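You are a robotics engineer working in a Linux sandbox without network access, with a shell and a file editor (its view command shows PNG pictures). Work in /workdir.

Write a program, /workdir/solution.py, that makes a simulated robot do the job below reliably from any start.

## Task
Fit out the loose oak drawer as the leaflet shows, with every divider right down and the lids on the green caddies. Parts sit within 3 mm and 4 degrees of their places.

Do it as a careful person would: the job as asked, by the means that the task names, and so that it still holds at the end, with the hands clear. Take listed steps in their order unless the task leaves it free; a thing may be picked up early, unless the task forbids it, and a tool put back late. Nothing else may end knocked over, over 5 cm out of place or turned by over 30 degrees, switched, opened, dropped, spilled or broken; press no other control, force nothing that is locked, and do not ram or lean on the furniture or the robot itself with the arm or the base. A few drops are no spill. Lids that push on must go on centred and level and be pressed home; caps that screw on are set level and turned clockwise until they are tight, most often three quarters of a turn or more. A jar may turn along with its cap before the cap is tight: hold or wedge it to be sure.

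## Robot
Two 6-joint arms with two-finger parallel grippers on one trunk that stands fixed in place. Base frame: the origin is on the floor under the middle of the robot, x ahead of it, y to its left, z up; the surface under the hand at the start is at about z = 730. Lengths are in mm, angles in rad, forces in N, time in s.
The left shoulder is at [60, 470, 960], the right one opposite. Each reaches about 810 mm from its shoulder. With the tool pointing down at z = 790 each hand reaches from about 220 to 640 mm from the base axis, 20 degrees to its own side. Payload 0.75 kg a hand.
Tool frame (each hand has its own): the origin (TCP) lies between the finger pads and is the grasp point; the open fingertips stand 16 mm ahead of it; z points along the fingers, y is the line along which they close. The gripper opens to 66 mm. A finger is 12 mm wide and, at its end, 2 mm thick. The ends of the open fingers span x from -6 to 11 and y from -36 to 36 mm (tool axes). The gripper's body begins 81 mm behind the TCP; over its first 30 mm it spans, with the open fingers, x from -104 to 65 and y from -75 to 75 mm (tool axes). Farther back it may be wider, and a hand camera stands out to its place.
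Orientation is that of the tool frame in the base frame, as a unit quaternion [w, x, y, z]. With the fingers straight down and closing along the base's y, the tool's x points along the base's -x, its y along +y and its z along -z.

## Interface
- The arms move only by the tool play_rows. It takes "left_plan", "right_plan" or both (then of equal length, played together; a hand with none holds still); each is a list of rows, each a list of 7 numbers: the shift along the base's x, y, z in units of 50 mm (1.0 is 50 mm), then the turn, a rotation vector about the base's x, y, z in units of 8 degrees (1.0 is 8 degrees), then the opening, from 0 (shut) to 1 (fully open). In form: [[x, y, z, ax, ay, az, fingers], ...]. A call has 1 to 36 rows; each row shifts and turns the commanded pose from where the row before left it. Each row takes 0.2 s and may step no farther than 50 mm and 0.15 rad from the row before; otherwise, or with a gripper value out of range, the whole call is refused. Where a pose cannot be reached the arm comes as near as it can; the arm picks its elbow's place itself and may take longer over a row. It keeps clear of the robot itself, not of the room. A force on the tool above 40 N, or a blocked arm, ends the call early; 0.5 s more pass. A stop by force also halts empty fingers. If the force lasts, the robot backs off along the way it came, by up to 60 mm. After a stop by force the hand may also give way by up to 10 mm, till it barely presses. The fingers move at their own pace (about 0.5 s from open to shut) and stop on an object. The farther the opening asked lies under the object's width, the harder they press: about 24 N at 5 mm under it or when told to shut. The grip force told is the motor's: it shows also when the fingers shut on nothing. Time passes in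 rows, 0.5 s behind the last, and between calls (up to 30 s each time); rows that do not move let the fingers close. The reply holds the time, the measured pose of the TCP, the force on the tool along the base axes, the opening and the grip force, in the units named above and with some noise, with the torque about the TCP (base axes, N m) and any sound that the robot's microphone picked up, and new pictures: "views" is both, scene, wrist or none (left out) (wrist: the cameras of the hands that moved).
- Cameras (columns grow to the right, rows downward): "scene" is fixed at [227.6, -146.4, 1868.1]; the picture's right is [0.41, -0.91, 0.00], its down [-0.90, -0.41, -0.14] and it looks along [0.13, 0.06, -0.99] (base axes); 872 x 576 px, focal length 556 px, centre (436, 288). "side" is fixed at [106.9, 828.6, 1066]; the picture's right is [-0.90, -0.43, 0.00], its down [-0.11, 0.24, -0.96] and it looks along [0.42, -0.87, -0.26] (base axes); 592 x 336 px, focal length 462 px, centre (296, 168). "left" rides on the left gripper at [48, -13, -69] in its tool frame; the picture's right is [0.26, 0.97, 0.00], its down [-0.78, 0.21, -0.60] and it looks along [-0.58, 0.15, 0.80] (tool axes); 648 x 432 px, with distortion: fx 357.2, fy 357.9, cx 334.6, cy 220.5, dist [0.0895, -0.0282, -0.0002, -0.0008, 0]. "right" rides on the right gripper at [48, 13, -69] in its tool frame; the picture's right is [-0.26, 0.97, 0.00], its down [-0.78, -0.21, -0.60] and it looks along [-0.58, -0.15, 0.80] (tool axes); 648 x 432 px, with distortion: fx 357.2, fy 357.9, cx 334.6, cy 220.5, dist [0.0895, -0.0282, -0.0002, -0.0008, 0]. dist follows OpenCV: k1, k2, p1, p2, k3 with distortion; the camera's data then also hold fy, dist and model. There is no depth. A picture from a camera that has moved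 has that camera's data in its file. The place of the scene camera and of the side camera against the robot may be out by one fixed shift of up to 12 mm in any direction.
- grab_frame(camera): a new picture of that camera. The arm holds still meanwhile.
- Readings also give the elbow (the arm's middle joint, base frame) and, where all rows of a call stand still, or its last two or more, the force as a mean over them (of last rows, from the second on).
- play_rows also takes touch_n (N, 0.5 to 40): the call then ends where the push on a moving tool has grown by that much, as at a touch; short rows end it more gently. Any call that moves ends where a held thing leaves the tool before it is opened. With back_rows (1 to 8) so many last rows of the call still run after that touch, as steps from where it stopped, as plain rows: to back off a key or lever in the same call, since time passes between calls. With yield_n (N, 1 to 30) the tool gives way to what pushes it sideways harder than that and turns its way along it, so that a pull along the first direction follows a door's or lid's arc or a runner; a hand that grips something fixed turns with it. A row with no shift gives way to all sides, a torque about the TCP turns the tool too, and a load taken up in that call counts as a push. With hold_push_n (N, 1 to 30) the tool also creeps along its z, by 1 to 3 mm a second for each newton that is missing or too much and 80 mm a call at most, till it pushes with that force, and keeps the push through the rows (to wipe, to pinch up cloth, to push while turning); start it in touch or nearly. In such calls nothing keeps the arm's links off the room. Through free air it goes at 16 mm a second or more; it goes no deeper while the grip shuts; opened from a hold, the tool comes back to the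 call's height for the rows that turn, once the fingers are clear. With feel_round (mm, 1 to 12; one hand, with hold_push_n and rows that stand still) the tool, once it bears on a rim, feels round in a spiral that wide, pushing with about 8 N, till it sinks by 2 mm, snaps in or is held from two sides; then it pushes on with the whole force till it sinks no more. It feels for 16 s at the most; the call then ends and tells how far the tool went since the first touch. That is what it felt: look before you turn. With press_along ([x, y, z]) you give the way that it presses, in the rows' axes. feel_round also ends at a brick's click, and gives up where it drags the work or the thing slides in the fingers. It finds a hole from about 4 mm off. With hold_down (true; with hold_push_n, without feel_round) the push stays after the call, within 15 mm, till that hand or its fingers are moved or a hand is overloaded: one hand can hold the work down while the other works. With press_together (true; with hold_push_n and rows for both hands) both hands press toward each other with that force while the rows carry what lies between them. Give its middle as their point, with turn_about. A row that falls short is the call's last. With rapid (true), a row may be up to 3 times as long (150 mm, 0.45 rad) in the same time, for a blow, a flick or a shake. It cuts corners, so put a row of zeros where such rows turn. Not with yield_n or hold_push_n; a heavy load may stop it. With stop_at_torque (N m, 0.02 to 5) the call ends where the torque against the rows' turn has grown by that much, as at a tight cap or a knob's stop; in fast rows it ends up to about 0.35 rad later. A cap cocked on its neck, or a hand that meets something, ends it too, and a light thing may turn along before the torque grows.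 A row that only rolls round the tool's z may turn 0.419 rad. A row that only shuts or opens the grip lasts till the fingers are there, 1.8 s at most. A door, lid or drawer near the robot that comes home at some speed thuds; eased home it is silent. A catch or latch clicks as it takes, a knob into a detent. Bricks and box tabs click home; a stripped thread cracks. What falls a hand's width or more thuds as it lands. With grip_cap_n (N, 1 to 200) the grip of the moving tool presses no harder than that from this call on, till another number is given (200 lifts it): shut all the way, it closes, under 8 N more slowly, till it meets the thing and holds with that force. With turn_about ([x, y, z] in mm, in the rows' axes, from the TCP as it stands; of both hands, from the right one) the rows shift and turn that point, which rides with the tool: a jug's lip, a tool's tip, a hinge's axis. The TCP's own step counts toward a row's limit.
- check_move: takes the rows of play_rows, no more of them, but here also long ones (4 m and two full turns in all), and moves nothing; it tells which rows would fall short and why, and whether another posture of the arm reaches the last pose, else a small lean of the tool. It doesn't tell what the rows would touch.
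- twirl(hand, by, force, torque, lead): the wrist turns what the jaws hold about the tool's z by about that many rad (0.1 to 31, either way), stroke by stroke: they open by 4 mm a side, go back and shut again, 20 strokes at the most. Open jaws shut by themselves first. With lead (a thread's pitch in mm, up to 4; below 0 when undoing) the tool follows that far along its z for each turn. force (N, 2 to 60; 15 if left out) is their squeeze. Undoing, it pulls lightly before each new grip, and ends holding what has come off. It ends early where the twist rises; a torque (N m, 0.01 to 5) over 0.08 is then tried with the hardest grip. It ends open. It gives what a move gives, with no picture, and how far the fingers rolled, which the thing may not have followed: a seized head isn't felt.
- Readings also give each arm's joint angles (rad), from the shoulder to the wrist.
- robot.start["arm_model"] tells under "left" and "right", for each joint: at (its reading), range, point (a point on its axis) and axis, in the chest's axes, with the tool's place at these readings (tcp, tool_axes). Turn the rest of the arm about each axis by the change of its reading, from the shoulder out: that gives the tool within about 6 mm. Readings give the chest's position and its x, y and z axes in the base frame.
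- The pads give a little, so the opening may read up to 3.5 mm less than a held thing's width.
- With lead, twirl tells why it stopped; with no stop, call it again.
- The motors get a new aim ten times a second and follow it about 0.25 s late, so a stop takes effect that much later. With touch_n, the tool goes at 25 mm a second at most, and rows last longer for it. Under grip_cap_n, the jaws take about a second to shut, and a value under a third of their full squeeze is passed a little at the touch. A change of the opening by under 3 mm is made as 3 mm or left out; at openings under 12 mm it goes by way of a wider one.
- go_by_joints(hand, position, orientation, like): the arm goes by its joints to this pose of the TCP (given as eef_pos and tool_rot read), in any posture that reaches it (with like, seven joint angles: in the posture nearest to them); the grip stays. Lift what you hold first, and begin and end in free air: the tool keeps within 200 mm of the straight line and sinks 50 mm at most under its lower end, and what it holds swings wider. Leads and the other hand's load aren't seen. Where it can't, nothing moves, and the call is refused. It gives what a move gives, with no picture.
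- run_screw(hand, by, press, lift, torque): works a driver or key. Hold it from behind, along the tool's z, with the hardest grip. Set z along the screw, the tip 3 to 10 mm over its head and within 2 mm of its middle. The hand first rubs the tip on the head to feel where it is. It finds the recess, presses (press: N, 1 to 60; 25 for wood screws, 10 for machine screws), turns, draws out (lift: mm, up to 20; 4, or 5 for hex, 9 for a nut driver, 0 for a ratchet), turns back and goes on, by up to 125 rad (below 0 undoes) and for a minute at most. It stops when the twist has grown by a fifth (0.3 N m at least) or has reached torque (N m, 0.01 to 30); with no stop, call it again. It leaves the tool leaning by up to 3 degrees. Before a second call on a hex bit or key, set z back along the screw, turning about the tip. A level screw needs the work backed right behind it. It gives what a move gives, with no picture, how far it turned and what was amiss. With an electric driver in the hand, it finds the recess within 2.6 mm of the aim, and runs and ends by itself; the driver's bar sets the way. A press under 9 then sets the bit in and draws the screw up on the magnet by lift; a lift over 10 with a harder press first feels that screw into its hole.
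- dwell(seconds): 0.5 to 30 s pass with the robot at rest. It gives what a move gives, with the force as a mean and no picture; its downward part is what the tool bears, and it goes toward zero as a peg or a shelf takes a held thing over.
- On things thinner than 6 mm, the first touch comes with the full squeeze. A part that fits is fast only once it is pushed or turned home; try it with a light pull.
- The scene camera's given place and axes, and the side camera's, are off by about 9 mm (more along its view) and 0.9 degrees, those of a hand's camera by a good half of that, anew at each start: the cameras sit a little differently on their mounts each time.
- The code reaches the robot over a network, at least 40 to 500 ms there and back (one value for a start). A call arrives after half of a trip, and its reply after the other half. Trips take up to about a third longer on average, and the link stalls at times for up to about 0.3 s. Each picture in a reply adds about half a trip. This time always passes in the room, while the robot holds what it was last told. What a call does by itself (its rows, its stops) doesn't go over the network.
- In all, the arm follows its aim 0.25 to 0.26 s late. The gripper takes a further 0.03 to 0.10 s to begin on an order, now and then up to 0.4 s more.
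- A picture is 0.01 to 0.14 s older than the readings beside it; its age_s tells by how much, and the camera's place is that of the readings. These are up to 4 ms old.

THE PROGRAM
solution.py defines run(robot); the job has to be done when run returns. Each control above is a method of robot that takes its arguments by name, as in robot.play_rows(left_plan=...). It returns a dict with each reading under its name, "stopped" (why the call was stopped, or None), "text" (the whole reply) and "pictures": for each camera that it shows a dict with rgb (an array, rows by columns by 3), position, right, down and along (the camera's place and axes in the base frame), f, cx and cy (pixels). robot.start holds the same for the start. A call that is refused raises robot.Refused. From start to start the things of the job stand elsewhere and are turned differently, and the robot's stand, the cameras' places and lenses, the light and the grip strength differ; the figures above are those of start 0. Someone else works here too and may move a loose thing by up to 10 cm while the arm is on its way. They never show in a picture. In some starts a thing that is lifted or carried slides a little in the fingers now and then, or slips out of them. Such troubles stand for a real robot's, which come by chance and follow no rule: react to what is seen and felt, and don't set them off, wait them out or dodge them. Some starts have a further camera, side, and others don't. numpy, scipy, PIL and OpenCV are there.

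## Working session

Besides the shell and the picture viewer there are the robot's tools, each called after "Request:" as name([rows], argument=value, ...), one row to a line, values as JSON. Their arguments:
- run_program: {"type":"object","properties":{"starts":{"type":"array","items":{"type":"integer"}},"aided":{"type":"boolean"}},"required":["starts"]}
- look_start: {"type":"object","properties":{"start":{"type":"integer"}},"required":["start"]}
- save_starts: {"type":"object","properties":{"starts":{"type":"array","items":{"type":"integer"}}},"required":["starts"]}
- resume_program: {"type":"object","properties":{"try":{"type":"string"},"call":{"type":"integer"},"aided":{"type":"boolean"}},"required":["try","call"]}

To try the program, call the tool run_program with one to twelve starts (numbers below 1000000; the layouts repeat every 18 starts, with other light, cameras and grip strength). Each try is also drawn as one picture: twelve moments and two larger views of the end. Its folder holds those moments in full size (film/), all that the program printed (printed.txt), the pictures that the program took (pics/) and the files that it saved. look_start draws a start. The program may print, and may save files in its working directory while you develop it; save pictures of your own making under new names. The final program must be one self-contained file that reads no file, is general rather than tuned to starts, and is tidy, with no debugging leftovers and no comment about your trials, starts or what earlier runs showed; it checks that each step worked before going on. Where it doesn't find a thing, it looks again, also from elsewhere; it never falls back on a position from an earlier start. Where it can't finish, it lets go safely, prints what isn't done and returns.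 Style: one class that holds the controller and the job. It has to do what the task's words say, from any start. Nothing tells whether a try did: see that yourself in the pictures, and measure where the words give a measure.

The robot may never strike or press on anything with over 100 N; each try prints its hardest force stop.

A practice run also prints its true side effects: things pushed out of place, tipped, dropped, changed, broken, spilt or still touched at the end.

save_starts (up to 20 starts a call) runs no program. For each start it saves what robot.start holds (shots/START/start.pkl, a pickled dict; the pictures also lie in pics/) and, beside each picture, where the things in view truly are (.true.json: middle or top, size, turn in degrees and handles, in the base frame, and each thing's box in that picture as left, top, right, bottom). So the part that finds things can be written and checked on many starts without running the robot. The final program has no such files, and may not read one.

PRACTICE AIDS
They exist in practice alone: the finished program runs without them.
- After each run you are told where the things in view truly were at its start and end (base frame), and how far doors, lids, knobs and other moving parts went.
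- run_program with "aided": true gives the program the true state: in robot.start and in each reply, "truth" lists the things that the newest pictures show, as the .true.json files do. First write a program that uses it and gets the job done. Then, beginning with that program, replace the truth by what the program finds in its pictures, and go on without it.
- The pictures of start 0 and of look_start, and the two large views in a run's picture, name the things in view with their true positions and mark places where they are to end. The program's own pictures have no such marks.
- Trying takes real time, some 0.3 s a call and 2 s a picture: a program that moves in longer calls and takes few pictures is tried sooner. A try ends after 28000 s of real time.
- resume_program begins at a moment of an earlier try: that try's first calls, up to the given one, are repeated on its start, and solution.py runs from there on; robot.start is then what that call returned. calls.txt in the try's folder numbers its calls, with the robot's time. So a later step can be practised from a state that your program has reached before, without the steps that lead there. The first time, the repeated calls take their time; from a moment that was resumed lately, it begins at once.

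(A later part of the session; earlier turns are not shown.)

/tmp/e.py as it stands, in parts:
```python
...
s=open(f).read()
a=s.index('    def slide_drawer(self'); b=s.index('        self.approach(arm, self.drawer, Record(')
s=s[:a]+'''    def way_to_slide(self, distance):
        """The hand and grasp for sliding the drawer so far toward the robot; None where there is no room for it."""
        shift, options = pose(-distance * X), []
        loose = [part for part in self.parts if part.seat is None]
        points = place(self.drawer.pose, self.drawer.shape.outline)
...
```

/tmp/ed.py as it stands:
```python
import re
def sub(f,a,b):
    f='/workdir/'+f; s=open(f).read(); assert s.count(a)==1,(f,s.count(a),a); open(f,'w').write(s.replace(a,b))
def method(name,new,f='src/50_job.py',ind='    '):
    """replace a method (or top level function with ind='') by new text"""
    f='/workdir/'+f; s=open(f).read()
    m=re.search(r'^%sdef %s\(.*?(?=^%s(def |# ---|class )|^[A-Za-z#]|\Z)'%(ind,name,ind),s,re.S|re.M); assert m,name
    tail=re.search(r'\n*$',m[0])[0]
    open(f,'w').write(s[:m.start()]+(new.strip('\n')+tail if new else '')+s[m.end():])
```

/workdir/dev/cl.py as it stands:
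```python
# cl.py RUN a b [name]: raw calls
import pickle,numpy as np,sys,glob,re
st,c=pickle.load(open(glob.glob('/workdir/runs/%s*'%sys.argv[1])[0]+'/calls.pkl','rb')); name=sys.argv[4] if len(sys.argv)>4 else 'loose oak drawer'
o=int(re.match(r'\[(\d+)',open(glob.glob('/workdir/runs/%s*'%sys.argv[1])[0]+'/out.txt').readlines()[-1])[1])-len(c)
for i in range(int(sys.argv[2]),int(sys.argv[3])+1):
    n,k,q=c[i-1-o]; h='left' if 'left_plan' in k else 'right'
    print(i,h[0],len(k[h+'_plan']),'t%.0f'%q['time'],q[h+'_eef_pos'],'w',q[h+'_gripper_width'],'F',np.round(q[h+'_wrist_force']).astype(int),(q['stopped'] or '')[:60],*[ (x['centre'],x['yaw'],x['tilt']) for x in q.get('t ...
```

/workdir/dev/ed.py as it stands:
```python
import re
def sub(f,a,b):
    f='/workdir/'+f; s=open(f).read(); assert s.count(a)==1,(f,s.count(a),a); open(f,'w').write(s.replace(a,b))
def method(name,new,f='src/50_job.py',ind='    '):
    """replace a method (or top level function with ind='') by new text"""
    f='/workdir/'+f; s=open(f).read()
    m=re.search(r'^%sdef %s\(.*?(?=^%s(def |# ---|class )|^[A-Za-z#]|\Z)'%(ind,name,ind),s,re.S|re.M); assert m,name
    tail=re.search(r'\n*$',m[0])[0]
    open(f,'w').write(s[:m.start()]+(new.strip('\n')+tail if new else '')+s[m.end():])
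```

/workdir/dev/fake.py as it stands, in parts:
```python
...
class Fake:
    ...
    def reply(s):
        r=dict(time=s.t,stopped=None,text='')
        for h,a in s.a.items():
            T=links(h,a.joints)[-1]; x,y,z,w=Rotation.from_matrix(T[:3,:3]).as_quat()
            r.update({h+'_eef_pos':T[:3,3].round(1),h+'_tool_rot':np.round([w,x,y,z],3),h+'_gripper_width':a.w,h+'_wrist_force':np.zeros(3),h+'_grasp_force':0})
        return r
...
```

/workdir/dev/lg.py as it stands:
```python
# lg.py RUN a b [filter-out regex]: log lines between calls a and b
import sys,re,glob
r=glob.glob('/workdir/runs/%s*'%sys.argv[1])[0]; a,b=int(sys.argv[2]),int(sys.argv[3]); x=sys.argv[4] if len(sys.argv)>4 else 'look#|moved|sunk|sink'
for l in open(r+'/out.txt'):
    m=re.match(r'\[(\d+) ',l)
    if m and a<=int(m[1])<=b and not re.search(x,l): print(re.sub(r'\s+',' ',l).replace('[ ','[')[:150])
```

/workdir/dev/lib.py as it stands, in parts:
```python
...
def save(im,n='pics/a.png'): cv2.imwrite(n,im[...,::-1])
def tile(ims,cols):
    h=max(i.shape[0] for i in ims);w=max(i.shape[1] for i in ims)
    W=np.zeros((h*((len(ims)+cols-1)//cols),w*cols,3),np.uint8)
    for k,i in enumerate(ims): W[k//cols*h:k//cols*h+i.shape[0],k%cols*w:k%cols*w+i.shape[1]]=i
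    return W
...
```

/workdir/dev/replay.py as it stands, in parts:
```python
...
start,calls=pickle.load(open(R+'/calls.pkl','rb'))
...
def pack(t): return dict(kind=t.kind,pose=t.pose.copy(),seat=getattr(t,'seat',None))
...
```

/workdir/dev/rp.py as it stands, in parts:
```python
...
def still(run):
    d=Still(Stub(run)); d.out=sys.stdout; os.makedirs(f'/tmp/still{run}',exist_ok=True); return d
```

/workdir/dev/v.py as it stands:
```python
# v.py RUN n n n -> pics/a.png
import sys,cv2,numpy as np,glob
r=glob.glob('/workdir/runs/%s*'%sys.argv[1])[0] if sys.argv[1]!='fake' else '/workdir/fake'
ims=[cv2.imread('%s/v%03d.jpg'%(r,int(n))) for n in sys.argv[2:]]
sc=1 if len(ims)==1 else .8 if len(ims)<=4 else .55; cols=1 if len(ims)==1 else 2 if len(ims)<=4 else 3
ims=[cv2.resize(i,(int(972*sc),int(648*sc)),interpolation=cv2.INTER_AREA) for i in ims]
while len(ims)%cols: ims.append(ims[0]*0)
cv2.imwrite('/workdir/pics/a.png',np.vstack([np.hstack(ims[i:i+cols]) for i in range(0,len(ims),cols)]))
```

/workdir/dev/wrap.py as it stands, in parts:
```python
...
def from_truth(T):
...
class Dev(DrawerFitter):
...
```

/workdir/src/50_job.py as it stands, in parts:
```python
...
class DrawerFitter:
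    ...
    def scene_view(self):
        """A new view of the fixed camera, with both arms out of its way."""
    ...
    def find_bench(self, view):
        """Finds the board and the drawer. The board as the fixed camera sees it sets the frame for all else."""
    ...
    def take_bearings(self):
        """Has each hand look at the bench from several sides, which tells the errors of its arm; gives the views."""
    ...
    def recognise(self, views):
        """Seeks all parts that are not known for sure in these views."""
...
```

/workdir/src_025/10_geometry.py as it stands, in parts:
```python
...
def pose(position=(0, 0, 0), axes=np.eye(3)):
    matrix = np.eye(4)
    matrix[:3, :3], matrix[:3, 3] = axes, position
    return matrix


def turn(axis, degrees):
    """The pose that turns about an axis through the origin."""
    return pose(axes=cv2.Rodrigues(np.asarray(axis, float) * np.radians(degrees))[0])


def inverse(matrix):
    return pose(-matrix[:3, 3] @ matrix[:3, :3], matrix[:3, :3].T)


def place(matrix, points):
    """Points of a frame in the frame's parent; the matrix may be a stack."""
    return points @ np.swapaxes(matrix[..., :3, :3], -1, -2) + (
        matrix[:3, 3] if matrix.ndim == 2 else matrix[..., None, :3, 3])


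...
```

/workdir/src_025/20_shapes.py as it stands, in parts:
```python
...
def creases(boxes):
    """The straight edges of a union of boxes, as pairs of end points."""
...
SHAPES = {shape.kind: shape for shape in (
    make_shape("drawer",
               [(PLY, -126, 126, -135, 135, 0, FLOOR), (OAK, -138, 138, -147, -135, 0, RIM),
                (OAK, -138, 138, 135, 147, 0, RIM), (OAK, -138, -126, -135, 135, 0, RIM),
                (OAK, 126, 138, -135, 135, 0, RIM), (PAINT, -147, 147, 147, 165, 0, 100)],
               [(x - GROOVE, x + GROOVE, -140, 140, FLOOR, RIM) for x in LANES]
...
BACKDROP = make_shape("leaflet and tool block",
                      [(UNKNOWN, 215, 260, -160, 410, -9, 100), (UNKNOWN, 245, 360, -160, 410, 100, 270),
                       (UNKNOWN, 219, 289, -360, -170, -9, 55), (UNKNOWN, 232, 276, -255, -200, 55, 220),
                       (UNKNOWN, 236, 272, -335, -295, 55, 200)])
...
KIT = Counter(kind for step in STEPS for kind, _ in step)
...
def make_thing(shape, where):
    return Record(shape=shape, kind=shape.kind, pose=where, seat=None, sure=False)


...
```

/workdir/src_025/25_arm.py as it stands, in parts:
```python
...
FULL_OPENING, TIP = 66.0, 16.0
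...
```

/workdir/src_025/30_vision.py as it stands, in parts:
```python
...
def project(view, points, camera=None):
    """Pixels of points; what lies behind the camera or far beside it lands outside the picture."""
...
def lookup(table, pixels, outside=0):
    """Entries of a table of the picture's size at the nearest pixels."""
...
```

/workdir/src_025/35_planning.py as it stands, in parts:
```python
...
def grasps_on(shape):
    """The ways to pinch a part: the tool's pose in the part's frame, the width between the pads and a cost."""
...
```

```bash
cd /workdir; python3 dev/lg.py 026_start29 85 252 'look#|moved|sunk' | cut -c1-135
```

```text
[85 t276] DONE one-slot divider est [0.3 -0.1 -0.5 -0. 0.2 -0. ] TRUE [0. 0.5 0. ] yaw 0.0 tilt 0.0 
[85 t276] PLAN lane divider [65. 0.] cost 3.3 slide 0 (('left', 72), ('right', 105)) [482.8 212.2 759.1] lean 12 cpu 1.7 
[94 t293] pinch miss [0.5 -0.7 0.4 0.2 -0.2 -0.2] 7.6 
[109 t334] pinch miss [-0.6 -0.5 3.7 0.6 0. -0.1] 7.6 
[112 t338] PUT lane divider right 
[115 t348] est [0.1 -2.1 75.7 0.3 -0.3 -0.4] TRUE [0. -1.5 76. ] yaw 0.0 tilt 0.0 grip [1.3 -0.2 -4.2 0.1 -0.1 -0.1] 
[117 t350] est [0.5 0.3 54.5 0.3 -0.3 -0.3] TRUE [1. 0.5 54. ] yaw 0.0 tilt 0.0 grip [1. -0.4 -4.4 0.1 -0.1 -0.2] 
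[120 t354] sink [49. 35. 2.] from [0. 0.6 48.8 -0.1 -0.1 -0.1] 
[122 t359] est [-0.3 0.8 37.3 2.9 -0.1 -0.1] TRUE [0. 1.5 37. ] yaw 0.0 tilt 3.0 grip [1.7 -0.1 -6.1 -0.2 2.8 -0.1] 
[125 t362] est [-2.3 1. 49.8 -0. 0.6 0.8] TRUE [-2. 1.5 50. ] yaw 1.0 tilt 1.0 grip [1.6 -0.3 -5.8 -0.1 2.8 -0.2] 
[128 t366] sink [48.3 34.3 2.6] from [1. 0.4 52. 0.1 -0.2 0.1] 
[130 t372] est [0.4 0.7 38.3 2.8 -0.4 -0.3] TRUE [1. 1.5 38. ] yaw 0.0 tilt 3.0 grip [2. -0.3 -7.1 -0.1 5.5 -0.2] 
[133 t375] est [0.2 0.8 54.6 0.1 -0.1 0.1] TRUE [1. 1.5 54. ] yaw 0.0 tilt 0.0 grip [2.2 -0.5 -7.1 -0. 5.6 -0.2] 
[136 t378] sink [49.1 35.1 3.1] from [0.4 0.6 52.4 0.2 0.2 0.3] 
[138 t384] est [-0.4 0. 34.2 4. -0.3 -0.1] TRUE [0. 0.5 34. ] yaw 0.0 tilt 4.0 grip [2.9 -0.3 -9.4 -0.3 9.9 -0.4] 
[140 t387] est [0.8 0.8 54.6 0.1 0. 0. ] TRUE [1. 1.5 54. ] yaw 0.0 tilt 0.0 grip [2.7 -0.6 -9.3 -0.1 9.9 -0.4] 
[141 t388] sink [48. 34. 3.6] from [-0.1 0.4 48.5 -0. 0.1 0.2] 
[143 t395] est [-1. -0.4 33.7 4.3 -0.3 -0.4] TRUE [-1. -0.5 34. ] yaw 0.0 tilt 5.0 grip [3.4 -0.3 -11.6 -0.4 14.3 -0.4] 
[146 t402] est [0.4 0.4 79.8 0.5 0.1 0.6] TRUE [1. 1.5 80. ] yaw 1.0 tilt 1.0 grip [2.6 -0.6 -11.6 -0.1 14.6 -0.6] 
[148 t404] est [-1. 0.8 53.9 0.4 -0.1 0.4] TRUE [-1. 1.5 54. ] yaw 0.0 tilt 0.0 grip [2.6 -0.6 -11.5 -0.2 14.8 -0.5] 
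[150 t406] sink [49. 35. 2.] from [0.8 0. 50.4 -0. -0.1 -0.2] 
[152 t412] est [2.1 2.1 37.6 3.1 -0.6 -0.9] TRUE [2. 1.5 37. ] yaw -1.0 tilt 3.0 grip [3.8 -0.4 -13.9 -0.4 17.8 -0. ] 
[155 t416] est [0.3 -1.4 52.1 0.7 0.3 0.1] TRUE [1. -0.5 52. ] yaw 0.0 tilt 1.0 grip [3.1 -0.3 -13.3 -0.2 18.2 -0.1] 
[156 t417] sink [49.2 35.2 2.6] from [-0.3 -0.1 50.1 0.1 0.2 0. ] 
[158 t422] est [-2.2 4.5 35.3 4.1 0.2 -0.3] TRUE [-2. 4.5 35. ] yaw 0.0 tilt 4.0 grip [4.1 -0.2 -16.2 -0.3 22.6 0.1] 
[160 t425] est [-0.7 0.8 53.7 0. 0.1 0.1] TRUE [0. 0.5 54. ] yaw 0.0 tilt 0.0 grip [4.1 -0.4 -16. -0.3 22.8 0.1] 
[163 t428] sink [49.4 35.4 3.1] from [0.3 0.3 49.2 -0.1 -0.1 0.1] 
[165 t434] est [-1.3 -0. 34.9 3.7 0. -0.2] TRUE [-1. -0.5 34. ] yaw 0.0 tilt 4.0 grip [4.2 -0.4 -18.8 -0.7 26.7 0.2] 
[167 t436] est [-1. 0.3 52.6 0.6 0.2 0.3] TRUE [-1. -0.5 52. ] yaw 1.0 tilt 1.0 grip [4.2 -0.4 -18.7 -0.7 27.2 -0.1] 
[170 t440] sink [47.9 33.9 3.6] from [-1.7 0.5 47.2 -0. 0.2 -0. ] 
[172 t446] est [-0.3 0.3 37.6 2.2 -0.3 -0.2] TRUE [0. 0.5 37. ] yaw 0.0 tilt 3.0 grip [3.6 -0.4 -20.2 -0.8 29.1 0.1] 
[175 t452] est [-7.2 -6.3 79.4 0.8 -0.1 0.9] TRUE [-7. -5.5 79. ] yaw 1.0 tilt 1.0 grip [2.9 -0.8 -19.6 -0.4 29.8 -0.4] 
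[178 t455] est [-7.5 -6.8 50.8 0. 0.3 0.5] TRUE [-7. -5.5 51. ] yaw 0.0 tilt 0.0 grip [2.9 -0.6 -19.9 -0.4 29.9 -0.5] 
[181 t459] sink [49. 35. 2.] from [-4.8 -4.3 52. 0. -0.1 -0.2] 
[183 t464] est [-3.5 -3.3 35.4 -4.4 -0.5 0.6] TRUE [-3. -3.5 35. ] yaw 1.0 tilt 4.0 grip [4. -0.6 -18.1 -0.3 25.5 -0.5] 
[186 t467] est [1.1 -1.2 55. -0.7 -0.2 -0. ] TRUE [1. -0.5 55. ] yaw 0.0 tilt 1.0 grip [3.2 -0.7 -17.2 -0.2 24.9 -0.4] 
[189 t470] sink [50.2 36.2 2.6] from [0. 0.1 51.5 -0.1 -0.5 -0. ] 
[191 t476] est [-1.3 -3.4 22.7 -9.6 0.6 -0. ] TRUE [-1. -3.5 23. ] yaw 0.0 tilt 10.0 grip [4. -0.5 -13.3 -0.2 16. -0.4] 
[194 t480] est [-1.4 -2.3 53.6 -1. 0.3 -0.4] TRUE [-1. -1.5 53. ] yaw 0.0 tilt 1.0 grip [3.1 -0.6 -12.9 -0.3 15. -0.5] 
[196 t483] sink [50.2 36.2 3.1] from [-0.7 0.3 50.9 -0.1 0. 0.2] 
[198 t489] est [0.4 0.7 35.8 -0.5 -0.1 -0.3] TRUE [1. 0.5 36. ] yaw 0.0 tilt 1.0 grip [3.1 -0.6 -12.9 -0.3 15. -0.5] 
[198 t489] sink [36.2 22.2 3.1] from [0.4 0.7 35.8 -0.5 -0.1 -0.3] 
[200 t495] est [0.3 -0.6 19. -0.3 -0.3 -0.4] TRUE [1. -1.5 19. ] yaw 0.0 tilt 0.0 grip [3.1 -0.6 -12.9 -0.3 15. -0.5] 
[200 t495] sink [22.2 8.2 3.1] from [0.3 -0.6 19. -0.3 -0.3 -0.4] 
[202 t502] est [-0.5 -0.4 4.7 -0.5 0.1 0. ] TRUE [0. -1.5 5. ] yaw 0.0 tilt 0.0 grip [3.1 -0.6 -12.9 -0.3 15. -0.5] 
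[202 t502] sink [8.2 -3. 0. ] from [-0.5 -0.4 4.7 -0.5 0.1 0. ] 
[204 t504] est [0.3 -0.4 -0.1 -0.2 -0.3 -0.1] TRUE [1. -0.5 0. ] yaw 0.0 tilt 0.0 grip [3.1 -0.6 -12.9 -0.3 15. -0.5] 
[209 t511] DONE lane divider est [0.1 -0. 0.1 0.1 -0.1 0.1] TRUE [1. -0.5 0. ] yaw 0.0 tilt 0.0 
[209 t511] PLAN lane divider [-65. 0.] cost 2.7 slide 0 (('left', 72),) [483.8 267.2 759.2] lean 12 cpu 0.6 
[217 t524] pinch miss [-0.1 -0.2 0.1 0.2 0. -0. ] 7.2 
[218 t526] PUT lane divider left 
[223 t553] est [7.3 -0.7 69.4 1. -1.7 1. ] TRUE [8. -1.5 69. ] yaw 1.0 tilt 2.0 grip [-0.6 0.3 0.4 -0.2 -0.6 0.2] 
[226 t557] est [-1.6 4.4 45.1 0.7 0.3 0.1] TRUE [-1. 3.5 45. ] yaw 0.0 tilt 1.0 grip [-1. 0. 0.5 -0.1 -0.7 0.3] 
[229 t560] sink [49. 35. 2.] from [-1.3 1.6 50.3 0.4 0.4 -0.3] 
[231 t566] est [0.6 1. 38.2 -2.8 -0.3 0. ] TRUE [1. 0.5 38. ] yaw 0.0 tilt 3.0 grip [-0.3 0.3 -2.2 0.1 2. 0.6] 
[234 t570] est [-2. 5.4 64.7 -10.5 -0.7 -0.7] TRUE [-2. 4.5 65. ] yaw -1.0 tilt 11.0 grip [1.5 1.1 -13. 0.3 12.6 1.1] 
[237 t575] sink [49.1 35.1 2.6] from [-22.3 28.3 49.9 -0.3 -0.5 -0.1] 
[239 t580] hold left 10.4 
[239 t580] est [-8.5 5.8 41.5 -0.4 -0.2 4.3] TRUE [-24.7 2.2 40. ] yaw -10.0 tilt 1.0 grip [1.5 1.1 -13. 0.3 12.6 1.1] 
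[242 t585] hold left 9.7 
[242 t585] est [-10.5 5.5 41.3 0.6 1. 1.9] TRUE [-23.5 2.7 41. ] yaw -11.0 tilt 1.0 grip [1.5 0.7 -13. 0.2 12.6 0.7] 
[245 t589] sink [46.6 32.6 3.1] from [-6.4 7.6 43.6 0.1 0.4 0.1] 
[247 t594] hold left 9.7 
[247 t594] est [-11.3 8.6 35.5 6.7 0.2 -0. ] TRUE [-23.3 2.2 42. ] yaw -10.0 tilt 3.0 grip [-1.6 1.3 -4.8 0.2 5.9 0.7] 
[250 t599] hold left 9.0 
[250 t599] est [-14.2 8.2 37. 5.1 1.1 -1.8] TRUE [-23.7 2.3 42. ] yaw -10.0 tilt 2.0 grip [-2.7 1.5 -1.4 0.2 2.1 0.8] 
[251 t602] TROUBLE the left arm was stopped: stopped in row 4 (left hand): the force on the tool passed its limit at 40 N (the readings
[251 t602] PUTDOWN lane divider 
```

```bash
cd /workdir; python3 dev/lg.py 026_start30 386 397 'xxx' | cut -c1-140; python3 dev/cl.py 026_start30 388 396 'xx'; python3 dev/lg.py 026_start30 437 490 'look#|moved' | cut -c1-135;  python3 dev/cl.py 026_start30 486 492 'xx'; grep -n "look#" runs/026_start30/out.txt | awk -F'[][ #]' '$2>=484 && $2<=505' | cut -c1-50
```

```text
[386 t975] look#166 left agree 0.91/214 cam [0.1 0.2 0.2 -0. -0. -0. ] drawer 0.91/96 [0.4 0.2 0. ] 
[386 t975] look#167 right agree 0.86/119 cam [0.6 0.2 0.8 0.1 -0.1 0. ] drawer 0.91/96 [0.4 0.2 0. ] 
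[386 t975] walnut caddy 0.84/149 moved [-1.1 -0.7 -0.2 0.1 -0.1 0.2] sd [0.5 0.5 0.2 0.3 0.3 0.3] 
[386 t975] DONE walnut caddy est [-1.6 -0.9 -0.2 0.1 -0.1 0.1] TRUE [-1.5 -2. 0. ] yaw 0.0 tilt 0.0 
[386 t975] PLAN walnut caddy [-32.5 -106.5] cost 0.6 slide 0 (('right', 157),) [623.2 -514.4 767. ] lean 12 cpu 0.6 
[388 t981] look#168 right agree 0.65/154 cam [0.5 -0.3 0.2 -0. -0.1 -0. ] drawer 0.00/0 [0. 0. 0.] 
[388 t981] walnut caddy 0.62/143 moved [0.2 -0.3 0. 0.1 0.1 0.5] sd [0.4 0.4 0.3 0.2 0.2 0.3] 
[395 t991] TROUBLE the right arm was stopped: stopped in row 3 (right hand): the force on the tool passed its limit at 40 N (the readings ar
388 r 1 t981 [615.6, -499.3, 854.1] w 65.9 F [-10   0   0]  [0 0 0]
389 r 3 t983 [619.2, -501.8, 834.8] w 26.9 F [-11   0   3]  [  5   1 -19]
390 r 1 t984 [622.4, -501.2, 820.5] w 26.9 F [-10   1   2]  [  4   0 -14]
391 r 3 t985 [629.8, -504.7, 813.7] w 26.9 F [-12   1   9]  [  3  -5 -13]
392 r 3 t987 [631.4, -505.1, 812.8] w 27.3 F [-9 -1 22]  [ -4   6 -16]
393 r 4 t988 [633.4, -505.4, 813.2] w 27.5 F [-16  -2  27]  [  0   2 -13]
394 r 3 t989 [634.4, -505.3, 813.0] w 27.3 F [-18  -2  32]  [ -5   2 -14]
395 r 3 t991 [635.4, -505.4, 813.4] w 26.9 F [-4  0  4] stopped in row 3 (right hand): the force on the tool passed  [ -7   2 -14]
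396 l 36 t999 [241.2, 588.7, 1053.7] w 65.9 F [6 3 2]  [-132  706  150]
[437 t1089] DONE walnut caddy est [0.2 -1.8 -0.2 0.1 0.1 -0. ] TRUE [-0.5 -1. 0. ] yaw 0.0 tilt 0.0 
[437 t1089] PLAN lid [97.7 -106.3] cost 0.2 slide 0 (('right', 146),) [543.5 -468.7 746.4] lean 12 cpu 1.2 
[449 t1109] pinch miss [-1.5 4.2 -7.4 -0.6 -0.2 0. ] 14.1 
[450 t1111] PUT lid right 
[454 t1128] est [-1.2 -4.3 20.1 0.9 8.3 2.1] TRUE [0.3 -4.2 20.5] yaw 2.7 tilt 8.0 grip [2.9 -0.2 7.2 0.2 2.6 0.1] 
[457 t1132] est [-14. -3.5 18.3 0.6 1.1 1.8] TRUE [-13.7 -3.2 18.5] yaw 1.7 tilt 1.0 grip [3. -0.1 7.1 0.1 2.7 0. ] 
[459 t1135] sink [10. -3. 2.] from [0.4 0.2 10.6 -0.4 0.1 1.9] 
[460 t1139] sunk to [3.2 3.2 5.8 1. -1.5 1. ] cmd err [2.4 2.5 8.6 1. -1.5 1. ] 
[461 t1140] est [2.1 3.3 6.3 0.6 0.6 -0.5] TRUE [2.3 2.8 6.5] yaw -0.3 tilt 1.0 grip [3. -0.1 7.1 0.1 2.7 0. ] 
[464 t1144] est [1.3 1.8 21.6 0. 4.8 -0.6] TRUE [2.3 1.8 21.5] yaw -1.3 tilt 5.0 grip [1.2 -0. 6.4 -0.3 -2.3 0.9] 
[467 t1148] sink [10.8 -3. 2.6] from [5.1 2.4 19.8 0.2 -0.5 -0.1] 
[468 t1152] sunk to [2.3 3.5 5.7 0.9 -1.1 0.2] cmd err [1.7 3. 8.5 0.9 -1.1 0.2] 
[469 t1153] est [1.8 3.8 5.9 0.9 0.4 -0.4] TRUE [2.3 3.8 5.5] yaw -0.3 tilt 1.0 grip [1.2 -0. 6.4 -0.3 -2.3 0.9] 
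[472 t1157] est [-1.7 -2.4 12. -0.8 2.6 1.1] TRUE [-1.7 -2.2 12.5] yaw -1.3 tilt 5.0 grip [0.4 0.6 6.5 -0.5 -4.9 -0.2] 
[475 t1161] sink [10.6 -3. 3.1] from [-1.5 -0.3 10. -0.2 0.2 -0.1] 
[476 t1165] sunk to [2.9 3.2 5.6 0.9 -0.9 0.2] cmd err [2.4 2.7 8.5 0.9 -0.9 0.2] 
[477 t1166] est [0.6 3. 5.4 0.7 10.6 -0.1] TRUE [1.3 3.8 6.5] yaw -1.3 tilt 11.0 grip [-2.1 0.7 6. -0.7 -16.4 0.2] 
[480 t1170] est [-14.8 9. 19.7 1.2 2.9 2.4] TRUE [-13.7 8.8 19.5] yaw 1.7 tilt 3.0 grip [-3.2 0.6 4.9 -1.6 -16.9 0.7] 
[483 t1175] sink [14.7 0.7 3.6] from [3.1 2.6 21.7 0.4 -0.5 -0.1] 
[484 t1182] sunk to [-2.9 3.6 2.2 0.4 0.2 1.4] cmd err [-2.8 3.1 1.5 0.4 0.2 1.4] 
[485 t1183] est [-1.4 3.2 1.8 0.8 -0.8 0.5] TRUE [-1.7 2.8 2.5] yaw -0.3 tilt 2.0 grip [-3.2 0.6 4.9 -1.6 -16.9 0.7] 
[485 t1183] sink [0.7 -3. 0. ] from [-1.4 3.2 1.8 0.8 -0.8 0.5] 
[486 t1184] sunk to [-2.8 2.8 0.5 0.9 -0.4 1.2] cmd err [-3. 2.1 3.4 0.9 -0.4 1.2] 
[487 t1185] est [-2.7 2.7 0.7 1.2 0.2 0.7] TRUE [-2.7 2.8 0.5] yaw -0.3 tilt 0.0 grip [-3.2 0.6 4.9 -1.6 -16.9 0.7] 
[488 t1188] TROUBLE the right arm was stopped: stopped in row 5 (right hand): the held thing left the tool; the commanded pose is now t
486 r 2 t1184 [556.2, -218.3, 832.8] w 14.1 F [ 8  5 12]  [ -9  -6 -12]
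487 l 1 t1185 [495.1, -92.3, 930.2] w 65.9 F [-1  1  0]  [0 0 0]
488 r 5 t1188 [544.1, -221.4, 825.1] w 0.0 F [3 2 2] stopped in row 5 (right hand): the held thing left the tool; [-17  -6 -19]
489 r 1 t1189 [544.0, -221.2, 825.2] w 0.0 F [1 1 2]  [0 0 0]
490 r 2 t1191 [544.1, -220.9, 825.7] w 26.0 F [-3 -2  0]  [0 0 0]
491 r 7 t1193 [520.5, -227.1, 874.5] w 26.0 F [ 9  5 -4]  [-26  -7  61]
492 l 33 t1200 [241.1, 600.4, 1057.1] w 65.9 F [6 4 2]  [-260  696  112]
520:[485 t1183]  look#203 left agree 0.87/135 cam 
521:[485 t1183]  look#204 right agree 0.86/196 cam
526:[487 t1185]  look#205 left agree 0.88/135 cam 
527:[487 t1185]  look#206 right agree 0.81/203 cam
532:[497 t1221]  look#208 right agree 0.90/246 cam
534:[499 t1232]  look#209 right agree 0.92/302 cam
536:[501 t1245]  look#210 right agree 0.93/207 cam
538:[503 t1257]  look#211 right agree 0.96/195 cam
541:[505 t1273]  look#212 right agree 0.87/253 cam
```

```bash
cd /workdir; python3 dev/lg.py 026_start30 437 450 'xxx' | cut -c1-140;  python3 dev/cl.py 026_start30 439 450 'xx'; python3 dev/v.py 026_start30 168 187 208 211
```

```text
[437 t1089] look#184 left agree 0.94/273 cam [-0. 0.5 -0.1 -0. 0. -0. ] drawer 0.93/184 [-0.2 0.4 -0. ] 
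[437 t1089] look#185 right agree 0.68/149 cam [-0.2 0.4 -0.5 -0. 0. 0. ] drawer 0.93/184 [-0.2 0.4 -0. ] 
[437 t1089] walnut caddy 0.71/175 moved [0. -1.3 -0.2 0.1 0.1 -0. ] sd [0.5 0.5 0.2 0.3 0.3 0.3] 
[437 t1089] DONE walnut caddy est [0.2 -1.8 -0.2 0.1 0.1 -0. ] TRUE [-0.5 -1. 0. ] yaw 0.0 tilt 0.0 
[437 t1089] PLAN lid [97.7 -106.3] cost 0.2 slide 0 (('right', 146),) [543.5 -468.7 746.4] lean 12 cpu 1.2 
[439 t1097] look#186 right agree 1.00/134 cam [0.3 -0.6 1.5 -0. -0.1 -0. ] drawer 0.00/0 [0. 0. 0.] 
[439 t1097] lid 1.00/101 moved [-0. 0. -0.1 0. -0.1 -0.1] sd [0.4 0.3 0.3 0.3 0.3 0.3] 
[449 t1109] pinch miss [-1.5 4.2 -7.4 -0.6 -0.2 0. ] 14.1 
[450 t1111] PUT lid right 
439 r 1 t1097 [561.6, -486.9, 837.1] w 65.9 F [-11   2   0]  [0 0 0]
440 r 3 t1098 [555.5, -489.2, 826.9] w 37.0 F [12 -2 -3]  [-5 -4  5]
441 r 3 t1100 [544.3, -484.3, 803.5] w 37.0 F [ 2 -1  3]  [-14   8 -45]
442 r 2 t1101 [552.2, -489.0, 800.6] w 37.0 F [-10   2   1]  [11 -7  2]
443 r 2 t1102 [554.2, -487.4, 808.8] w 37.0 F [ 0 -1 -5]  [ 6  4 28]
444 r 4 t1103 [550.0, -482.9, 788.5] w 37.0 F [ 2 -1  3]  [-13   6 -45]
445 r 2 t1104 [553.1, -481.2, 782.2] w 37.0 F [-8  1  3]  [ 8  0 -2]
446 r 2 t1105 [548.6, -480.3, 777.3] w 37.0 F [ 3 -1  3]  [-9 -1 -8]
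447 r 2 t1106 [552.9, -481.8, 777.2] w 37.0 F [-10   2   2]  [ 7 -1  4]
448 r 2 t1108 [555.9, -483.6, 784.3] w 37.0 F [ 5  0 -4]  [ 7 -1 26]
449 r 2 t1109 [555.9, -483.7, 785.1] w 14.1 F [ 7 -1  0]  [0 0 0]
450 r 7 t1111 [560.7, -484.5, 826.3] w 14.1 F [ 0  0 -6]  [ 6  0 45]
```

View /workdir/pics/a.png

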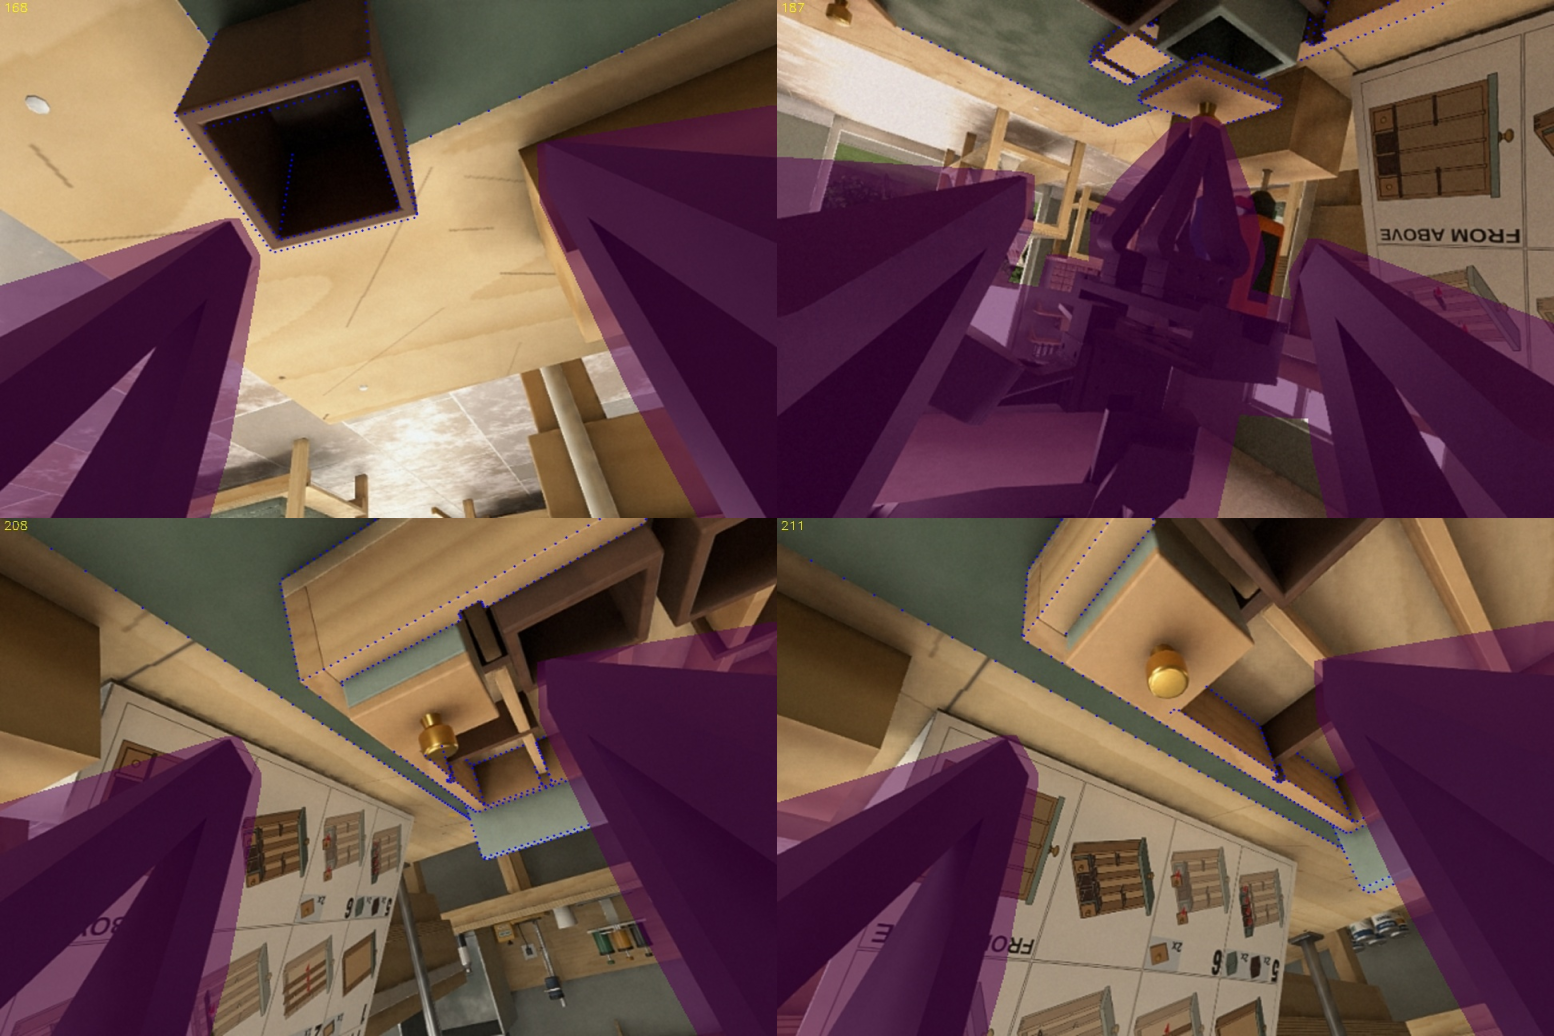

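```bash
cd /workdir; cat dev/rp.py dev/replay.py dev/t36.py; ls cases runs/026_start26 | grep -v '^v[0-9]' | head -50; du -sh runs; df -h . | tail -1
```

```text
# picture-only replay: the current code looks at the recorded pictures of a run, without moving
exec(open('dev/sv.py').read())
exec(open('dev/wrap.py').read().split('def run(robot)')[0])
class Stub:
    def __init__(s,run):
        s.start,calls=pickle.load(open(glob.glob(f'runs/*_start{run}/calls.pkl')[-1] if str(run).isdigit() else f'runs/{run}/calls.pkl','rb')); s.n=0
        s.q=[r for _,_,r in calls if r.get('pictures')]; s.last=[]; prev=s.start
        for _,_,r in calls:
            if r.get('pictures'): s.last.append(prev)
            if 'left_eef_pos' in r: prev=r
    def nxt(s,**kw):
        r=dict(s.q[s.n]); s.n+=1; r['pictures']={c:{**p,'rgb':cv2.imdecode(p['rgb'],1)} for c,p in r['pictures'].items()}; return r
    play_rows=grab_frame=nxt
class Still(Dev):
    def park(s,arm): s.sense(s.robot.last[s.robot.n]) if s.robot.n<len(s.robot.q) else None
    def viewpoints(s,*a,**k): return []
    def go_to_first(s,arm,o): return s.robot.n<len(s.robot.q) and arm.hand in s.robot.q[s.robot.n]['pictures']
def still(run):
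    d=Still(Stub(run)); d.out=sys.stdout; os.makedirs(f'/tmp/still{run}',exist_ok=True); return d
# replay.py RUN : re-runs the run's program on its recorded replies, and dumps each look as a test case (cases/RUN.pkl)
import os; os.environ["OMP_NUM_THREADS"]=os.environ["OPENBLAS_NUM_THREADS"]="1"
import sys,os,pickle,copy
R='/workdir/runs/'+sys.argv[1]
exec(compile(open(R+'/solution.py').read(),'solution.py','exec'))
start,calls=pickle.load(open(R+'/calls.pkl','rb'))
class Rep:
    class Refused(Exception): pass
    def __init__(s): s.start=start; s.k=0
    def __getattr__(s,name):
        def f(**kw):
            n,k,r=calls[s.k]; s.k+=1; assert n==name and set(k)==set(kw),(s.k,n,name)
            r=dict(r)
            if r.get('pictures'): r['pictures']={c:{**p,'rgb':cv2.imdecode(p['rgb'],1)} for c,p in r['pictures'].items()}
            return r
        return f
cases=[]; _hv=Dev.hand_views; _lk=Dev.look
def pack(t): return dict(kind=t.kind,pose=t.pose.copy(),seat=getattr(t,'seat',None))
def hv(s,arms):
    vs=_hv(s,arms); W=[s.board,s.drawer]+s.parts
    cases.append(dict(call=s.robot.n,truth=s.reply.get('truth'),world=[pack(t) for t in W],doubts=[([i for i,w in enumerate(W) if w is t][0],d) for t,d in s._d],
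        held={h:(s.tool(a),[i for i,w in enumerate(W) if w is a.held][0]) for h,a in s.arms.items() if a.held},
        views=[dict({k:x for k,x in vars(v).items() if k not in('arm','rgb','image','free','gradients')},hand=v.arm.hand,png=cv2.imencode('.png',v.rgb)[1],free=cv2.imencode('.png',v.free.astype(np.uint8))[1]) for v in vs]))
    return vs
def lk(s,arms,doubts=(),**kw): s._d=list(doubts); return _lk(s,arms,doubts,**kw)
Dev.hand_views=hv; Dev.look=lk
if len(sys.argv)>2: exec(open(sys.argv[2]).read())
os.makedirs('/workdir/cases',exist_ok=True); os.makedirs('/tmp/rp'+sys.argv[1],exist_ok=True); os.chdir('/tmp/rp'+sys.argv[1]); run(Rep())
pickle.dump(cases,open('/workdir/cases/%s.pkl'%sys.argv[1],'wb')); print(len(cases))
exec(open('dev/rp.py').read())
for run in sys.argv[1:]:
    os.chdir('/workdir'); d=still(run); os.chdir(f'/tmp/still{run}'); d.out=open('out.txt','w'); t=time.time()
    d.find_bench(); T=from_truth(d.robot.start['truth']); M=d.board.pose@inverse([t for t in T if t.kind=='board'][0].pose)
    for x in T: x.pose=M@x.pose
    d.robot.n=0; sc=d.scene_view(); balance(sc,d.surroundings()); d.recognise([sc]); first=judge(d.parts,T,12)
    for p in d.parts: p.sure=False
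    V=d.take_bearings(); d.recognise([sc]+V)
    print(run,'%.0fs'%(time.time()-t),' '.join('%.2f'%v.agree for v in V),'\n   scene:',' '.join(re.findall('<.*?>',first)),'\n   all:',judge(d.parts,T,2.0,True),dict(d.missing()),flush=True)
    pickle.dump(([dict({k:x for k,x in vars(v).items() if k not in('arm','rgb','image','free','gradients')},png=cv2.imencode('.png',v.rgb)[1],free=cv2.imencode('.png',v.free.astype(np.uint8))[1]) for v in [sc]+V],[(p.kind,p.pose) for p in [d.board,d.drawer]+d.parts]),open('res.pkl','wb'))
cases:
015_start0.pkl
015_start17.pkl
019_start0.pkl
019_start12.pkl
019_start5.pkl
021_start0.pkl
021_start6.pkl
021_start7.pkl
023_start18.pkl
023_start19.pkl
023_start20.pkl
023_start21.pkl
cam_023_start18.pkl
cam_023_start19.pkl
cam_023_start20.pkl
cam_023_start21.pkl

runs/026_start26:
calls.pkl
calls.txt
cp_s10_431.pkl
cp_s11_463.pkl
cp_s12_489.pkl
cp_s12_608.pkl
cp_s12_724.pkl
cp_s12_838.pkl
cp_s12_953.pkl
cp_s1_35.pkl
cp_s2_101.pkl
cp_s2_119.pkl
cp_s2_85.pkl
cp_s3_151.pkl
cp_s4_184.pkl
cp_s5_233.pkl
cp_s6_267.pkl
cp_s6_287.pkl
cp_s7_317.pkl
cp_s8_348.pkl
cp_s9_397.pkl
film
film.png
out.txt
pics
printed.txt
solution.py
4.9G	runs
/dev/vda        252G  8.4G   73G  11% /
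```

```bash
cd /workdir; cat > dev/rc_hook.py <<'E'
# hook for replay.py: also dumps the inputs of each recognise() call -> cases/rc_RUN.pkl ; FIRST=1 stops after the first survey
rcases=[]; _rc=Dev.recognise; _pool=[]
def _pv(v):
    for o,k in _pool:
        if o is v: return k
    _pool.append((v,dict(png=cv2.imencode('.png',v.rgb)[1],free=cv2.imencode('.png',v.free.astype(np.uint8))[1]))); return _pool[-1][1]
def rc(s,views):
    if len(views)>1:
        rcases.append(dict(call=s.robot.n,truth=s.reply.get('truth'),start_truth=start['truth'],world=[pack(t) for t in [s.board,s.drawer]+[p for p in s.parts if p.sure]],
          views=[dict({k:copy.deepcopy(x) for k,x in vars(v).items() if k not in('arm','rgb','image','free','gradients')},**_pv(v)) for v in views]))
        pickle.dump(rcases,open('/workdir/cases/rc_%s.pkl'%sys.argv[1],'wb'))
    else: _pool.clear()
    _rc(s,views)
Dev.recognise=rc
if os.environ.get('FIRST'):
    def _stop(s,*a): os._exit(0)
    Dev.fill_all=_stop
E
(for r in 026_start30 026_start29 026_start32; do timeout 900 python3 dev/replay.py $r dev/rc_hook.py; done > /tmp/a.log 2>&1 &
for r in 026_start26 025_start22 025_start27 025_start28 025_start33 024_start23 024_start24 024_start25; do FIRST=1 timeout 400 python3 dev/replay.py $r dev/rc_hook.py; done > /tmp/b.log 2>&1 &) ; cat dev/sv.py | head -40
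```

```text
exec(open('dev/lib.py').read())
import time,re
def unpack(v):
    r=Record(**v); r.rgb=cv2.imdecode(v['png'],1); r.free=cv2.imdecode(v['free'],0)>0; r.image=cv2.GaussianBlur(r.rgb.astype(np.float32),(0,0),.6); r.gradients={}; return r
def load_survey(run):
    S=pickle.load(open(glob.glob(f'runs/*_start{run}/survey.pkl')[-1] if str(run).isdigit() else f'runs/{run}/survey.pkl','rb'))
    b=make_thing(SHAPES['board'],S['board']); d=make_thing(SHAPES['drawer'],S['drawer']); T=from_truth(S['truth'])
    M=b.pose@inverse([t for t in T if t.kind=='board'][0].pose)
    for t in T:
        t.pose=M@t.pose
        if t.tilt>80: t.pose=t.pose@turn(X,90)
    return [unpack(v) for v in S['views']],[make_thing(TABLE,b.pose),make_thing(BACKDROP,b.pose),b,d],T
def judge(found,T,tol=6,kinds=False):
    out=[]
    for f in found:
        same=[t for t in T if t.shape.bounds.tolist()==f.shape.bounds.tolist() and t.shape.materials[0]==f.shape.materials[0]]
        t=min(same,key=lambda t:np.linalg.norm(t.pose[:3,3]-f.pose[:3,3])); e=np.linalg.norm(t.pose[:3,3]-f.pose[:3,3])
        tl=np.degrees(np.arccos(np.clip(f.pose[2,2],-1,1))); ya=(heading(f.pose)-heading(t.pose)); p=90 if 'div' not in f.kind else 360 if kinds and f.kind!='long divider' else 180; ya=(ya+p/2)%p-p/2
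        tt=t.tilt
        if 'div' in f.kind and not kinds: tl=min(tl,180-tl); tt=min(tt,180-tt)
        ok=e<tol and abs(ya)<tol+1 and abs(tl-tt)<1.6*tol and (not kinds or t.kind==f.kind)
        q='%.1f'%(f.support/f.shown)+('/%.2f/%d'%(f.agree,f.seen) if hasattr(f,'agree') else '')+('/m%.1f'%f.margin if getattr(f,'margin',np.inf)<np.inf else '')+('' if getattr(f,'sure',1) else '?')
        out.append(q if ok else '<%s e%.0f y%.0f t%.0f/%d q%s/%d>'%(f.kind[:7],e,ya,tl,t.tilt,q,f.shown))
    return ' '.join(out)
KINDS=['lane divider']*3+['long divider']+['green caddy']*2+['walnut caddy']*2+['lid']*2+['short divider']*2
```

```bash
cd /workdir; grep -E "RECOG|PLAN|TROUB" runs/022_start31/out.txt | cut -c1-600 | tail -8; python3 - <<'E'
import cv2,numpy as np,json
im=cv2.imread('shots/13/pics/000_scene.png')
T=json.load(open('shots/13/pics/000_scene.true.json'))['things']
for t in T:
    if 'short' in t['name'] or 'long' in t['name']: print(t)
E
ls runs/022_start31/*.jpg | wc -l; cat /tmp/a.log /tmp/b.log; ls cases | grep rc_
```

```text
{'name': 'long walnut divider', 'centre': [543.0, 389.0, 734.0], 'size': [260.0, 8.0, 32.0], 'yaw': 1.0, 'tilt': 90, 'foot_top_z': [730.0, 738.0], 'box': [196, 365, 312, 459]}
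{'name': 'short walnut divider', 'centre': [680.0, -303.0, 741.0], 'size': [75.0, 8.0, 32.0], 'yaw': 90.0, 'tilt': 56, 'foot_top_z': [729.0, 754.0], 'box': [399, 97, 430, 132]}
{'name': 'short walnut divider', 'centre': [519.0, -374.0, 755.0], 'size': [75.0, 8.0, 32.0], 'yaw': -83.0, 'tilt': 0, 'foot_top_z': [739.0, 771.0], 'box': [483, 110, 504, 145]}
13
rc_026_start26.pkl
rc_026_start30.pkl
```

```bash
cd /workdir; cat runs/022_start31/out.txt | cut -c1-120 | tail -5; python3 - <<'E'
exec(open('dev/rp.py').read())
d=still('022_start31'); sc=d.scene_view(); d.find_bench(sc)
T=from_truth(d.robot.start['truth']); M=d.board.pose@inverse([t for t in T if t.kind=='board'][0].pose)
for x in T: x.pose=M@x.pose
os.chdir('/tmp'); d.out=open('/tmp/o.txt','w')
V=d.take_bearings(); ims=[]
P=[t for t in T if t.kind in('short divider','long divider') and t.tilt>50]
bd=make_thing(Record(edges=creases(BACKDROP.boxes),boxes=BACKDROP.boxes,bounds=BACKDROP.bounds,materials=BACKDROP.materials),d.board.pose) if 0 else None
for p in P:
    c=[]
    for v in [sc]+V:
        u=project(v,p.pose[None,:3,3])[0]; dist=np.linalg.norm(v.pose[:3,3]-p.pose[:3,3])
        if lookup(v.free,u[None])[0]:
            im=v.rgb.copy(); r=int((60 if p.kind[0]=='s' else 150)*v.focal[0]/dist)
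            im=cv2.resize(cv2.getRectSubPix(im,(2*r,2*r),tuple(map(float,u))),(330,330),interpolation=cv2.INTER_CUBIC)
            if p.kind[0]=='s':
                pts=place(d.board.pose,np.array([[219,y,z] for y in np.arange(-360,-169,5) for z in (-9,55)]+[[215,y,-9] for y in range(-160,0,5)]))
                for q in (project(v,pts)-u)*165/r+165: cv2.circle(im,tuple(q.astype(int)),1,(0,0,255),-1)
            c.append((dist,im))
    ims+=[i for _,i in sorted(c,key=lambda x:x[0])[:4 if p.kind[0]=='s' else 2]]
save(tile(ims,3),'/workdir/pics/a.png')
E
```

```text
[28 t77]  look#12 right agree 0.90/481 cam [-0.8 -0.1  0.1 -0.1 -0.2 -0.1] drawer 0.96/315 [ 0.   0.2 -0. ]
[30 t81]  look#13 right agree 0.90/425 cam [-0.4 -1.5  0.4  0.1 -0.  -0.1] drawer 0.89/240 [0.2 0.2 0.1]
[32 t86] left 5 [-1.8 -0.4  0.2  6.7  0.6  0. ] [ 3.3 14.7  0.3  1.3  0.9 -5.4]
[32 t86] right 7 [-0.5  0.  -0.1  0.2 -0.8 -2.5] [-9.   9.2  0.8 -0.4 -1.1 -2.7]
[32 t86] end, real 69 s, cpu 6 s
```

View /workdir/pics/a.png

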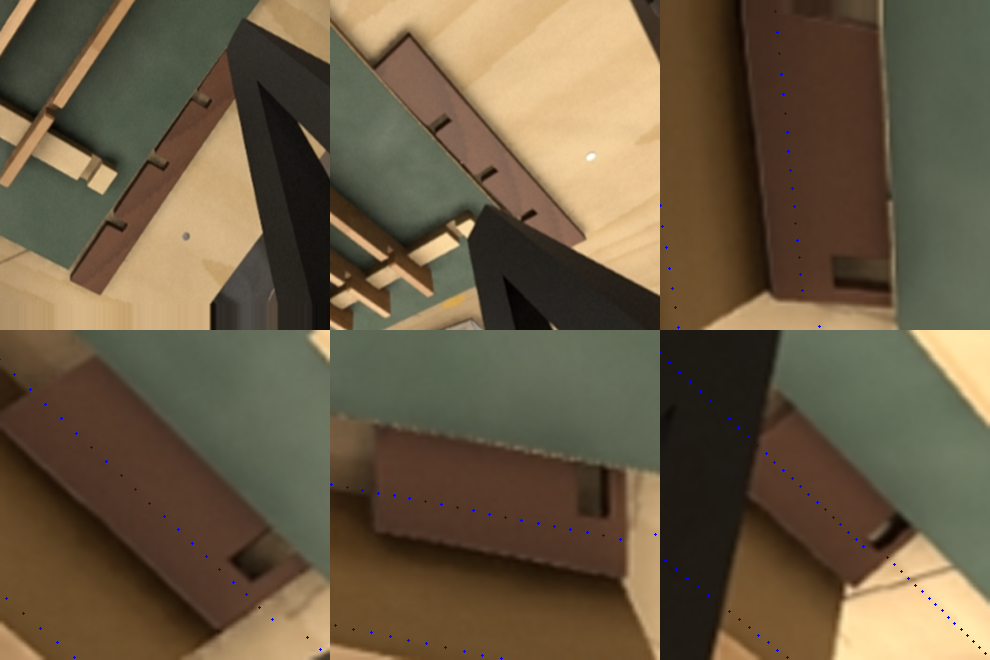

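```bash
cd /workdir; python3 - <<'E'
exec(open('dev/ed.py').read())
method('grasps_on','''
def holds_on(shape):
    """The boxes by which a part can be pinched: across which of their axes, from which sides, how deep, how far
    off their middle, how much wider than the box the fingers may open, and at what cost."""
    def hold(box, across, sides, depth, cost=0.0, twist=0, spare=FULL_OPENING, shifts=None):
        return [Record(box=box, across=axis, inward=inward, depth=depth, cost=cost, twist=turn(Z, twist), spare=spare,
                       shifts=shifts) for axis in across for inward in sides if inward @ axis == 0]

    body, all_sides = shape.solids[0], (X, -X, Y, -Y, Z, -Z)
    if shape.kind == "lid":
        return (hold(body, (X, Y), all_sides, 12, 4) + hold(body, [Z], (-X, -Y, X, Y), 12, 4)[:0]
                + sum([hold(shape.solids[-1], (X, Y), [-Z], 13, twist / 150, twist) for twist in (0, 45)], []))
''',f='src/35_planning.py',ind='') if 0 else None
E
python3 - <<'E'
import os; os.chdir('/workdir')
exec(open('dev/lib.py').read())
import collections,time
for k in KIT:
    t=time.time(); G=grasps_on(SHAPES[k]); c=collections.Counter((round(g.width),round(g.depth,1),tuple(np.round(g.pose[:3,2]).astype(int)) if 0 else 0) for g in G); print(k,len(G),'%.1fs'%(time.time()-t),dict(c))
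E
ls cases | grep rc_; cat /tmp/a.log /tmp/b.log
```

```text
one-slot divider 596 0.2s {(8, 18, 0): 316, (32, np.float64(6.5), 0): 280}
lane divider 551 0.3s {(8, 18, 0): 301, (32, np.float64(6.5), 0): 250}
long divider 458 0.2s {(8, 18, 0): 270, (32, np.float64(6.5), 0): 188}
short divider 702 0.3s {(8, 18, 0): 180, (32, np.float64(6.5), 0): 144, (8, 12, 0): 180, (8, 8, 0): 198}
green caddy 176 0.1s {(54, 12, 0): 144, (5, 18, 0): 32}
walnut caddy 176 0.1s {(54, 12, 0): 144, (5, 18, 0): 32}
lid 216 0.1s {(54, 12, 0): 72, (54, np.float64(8.0), 0): 72, (15, 13, 0): 72}
rc_026_start26.pkl
rc_026_start30.pkl
```

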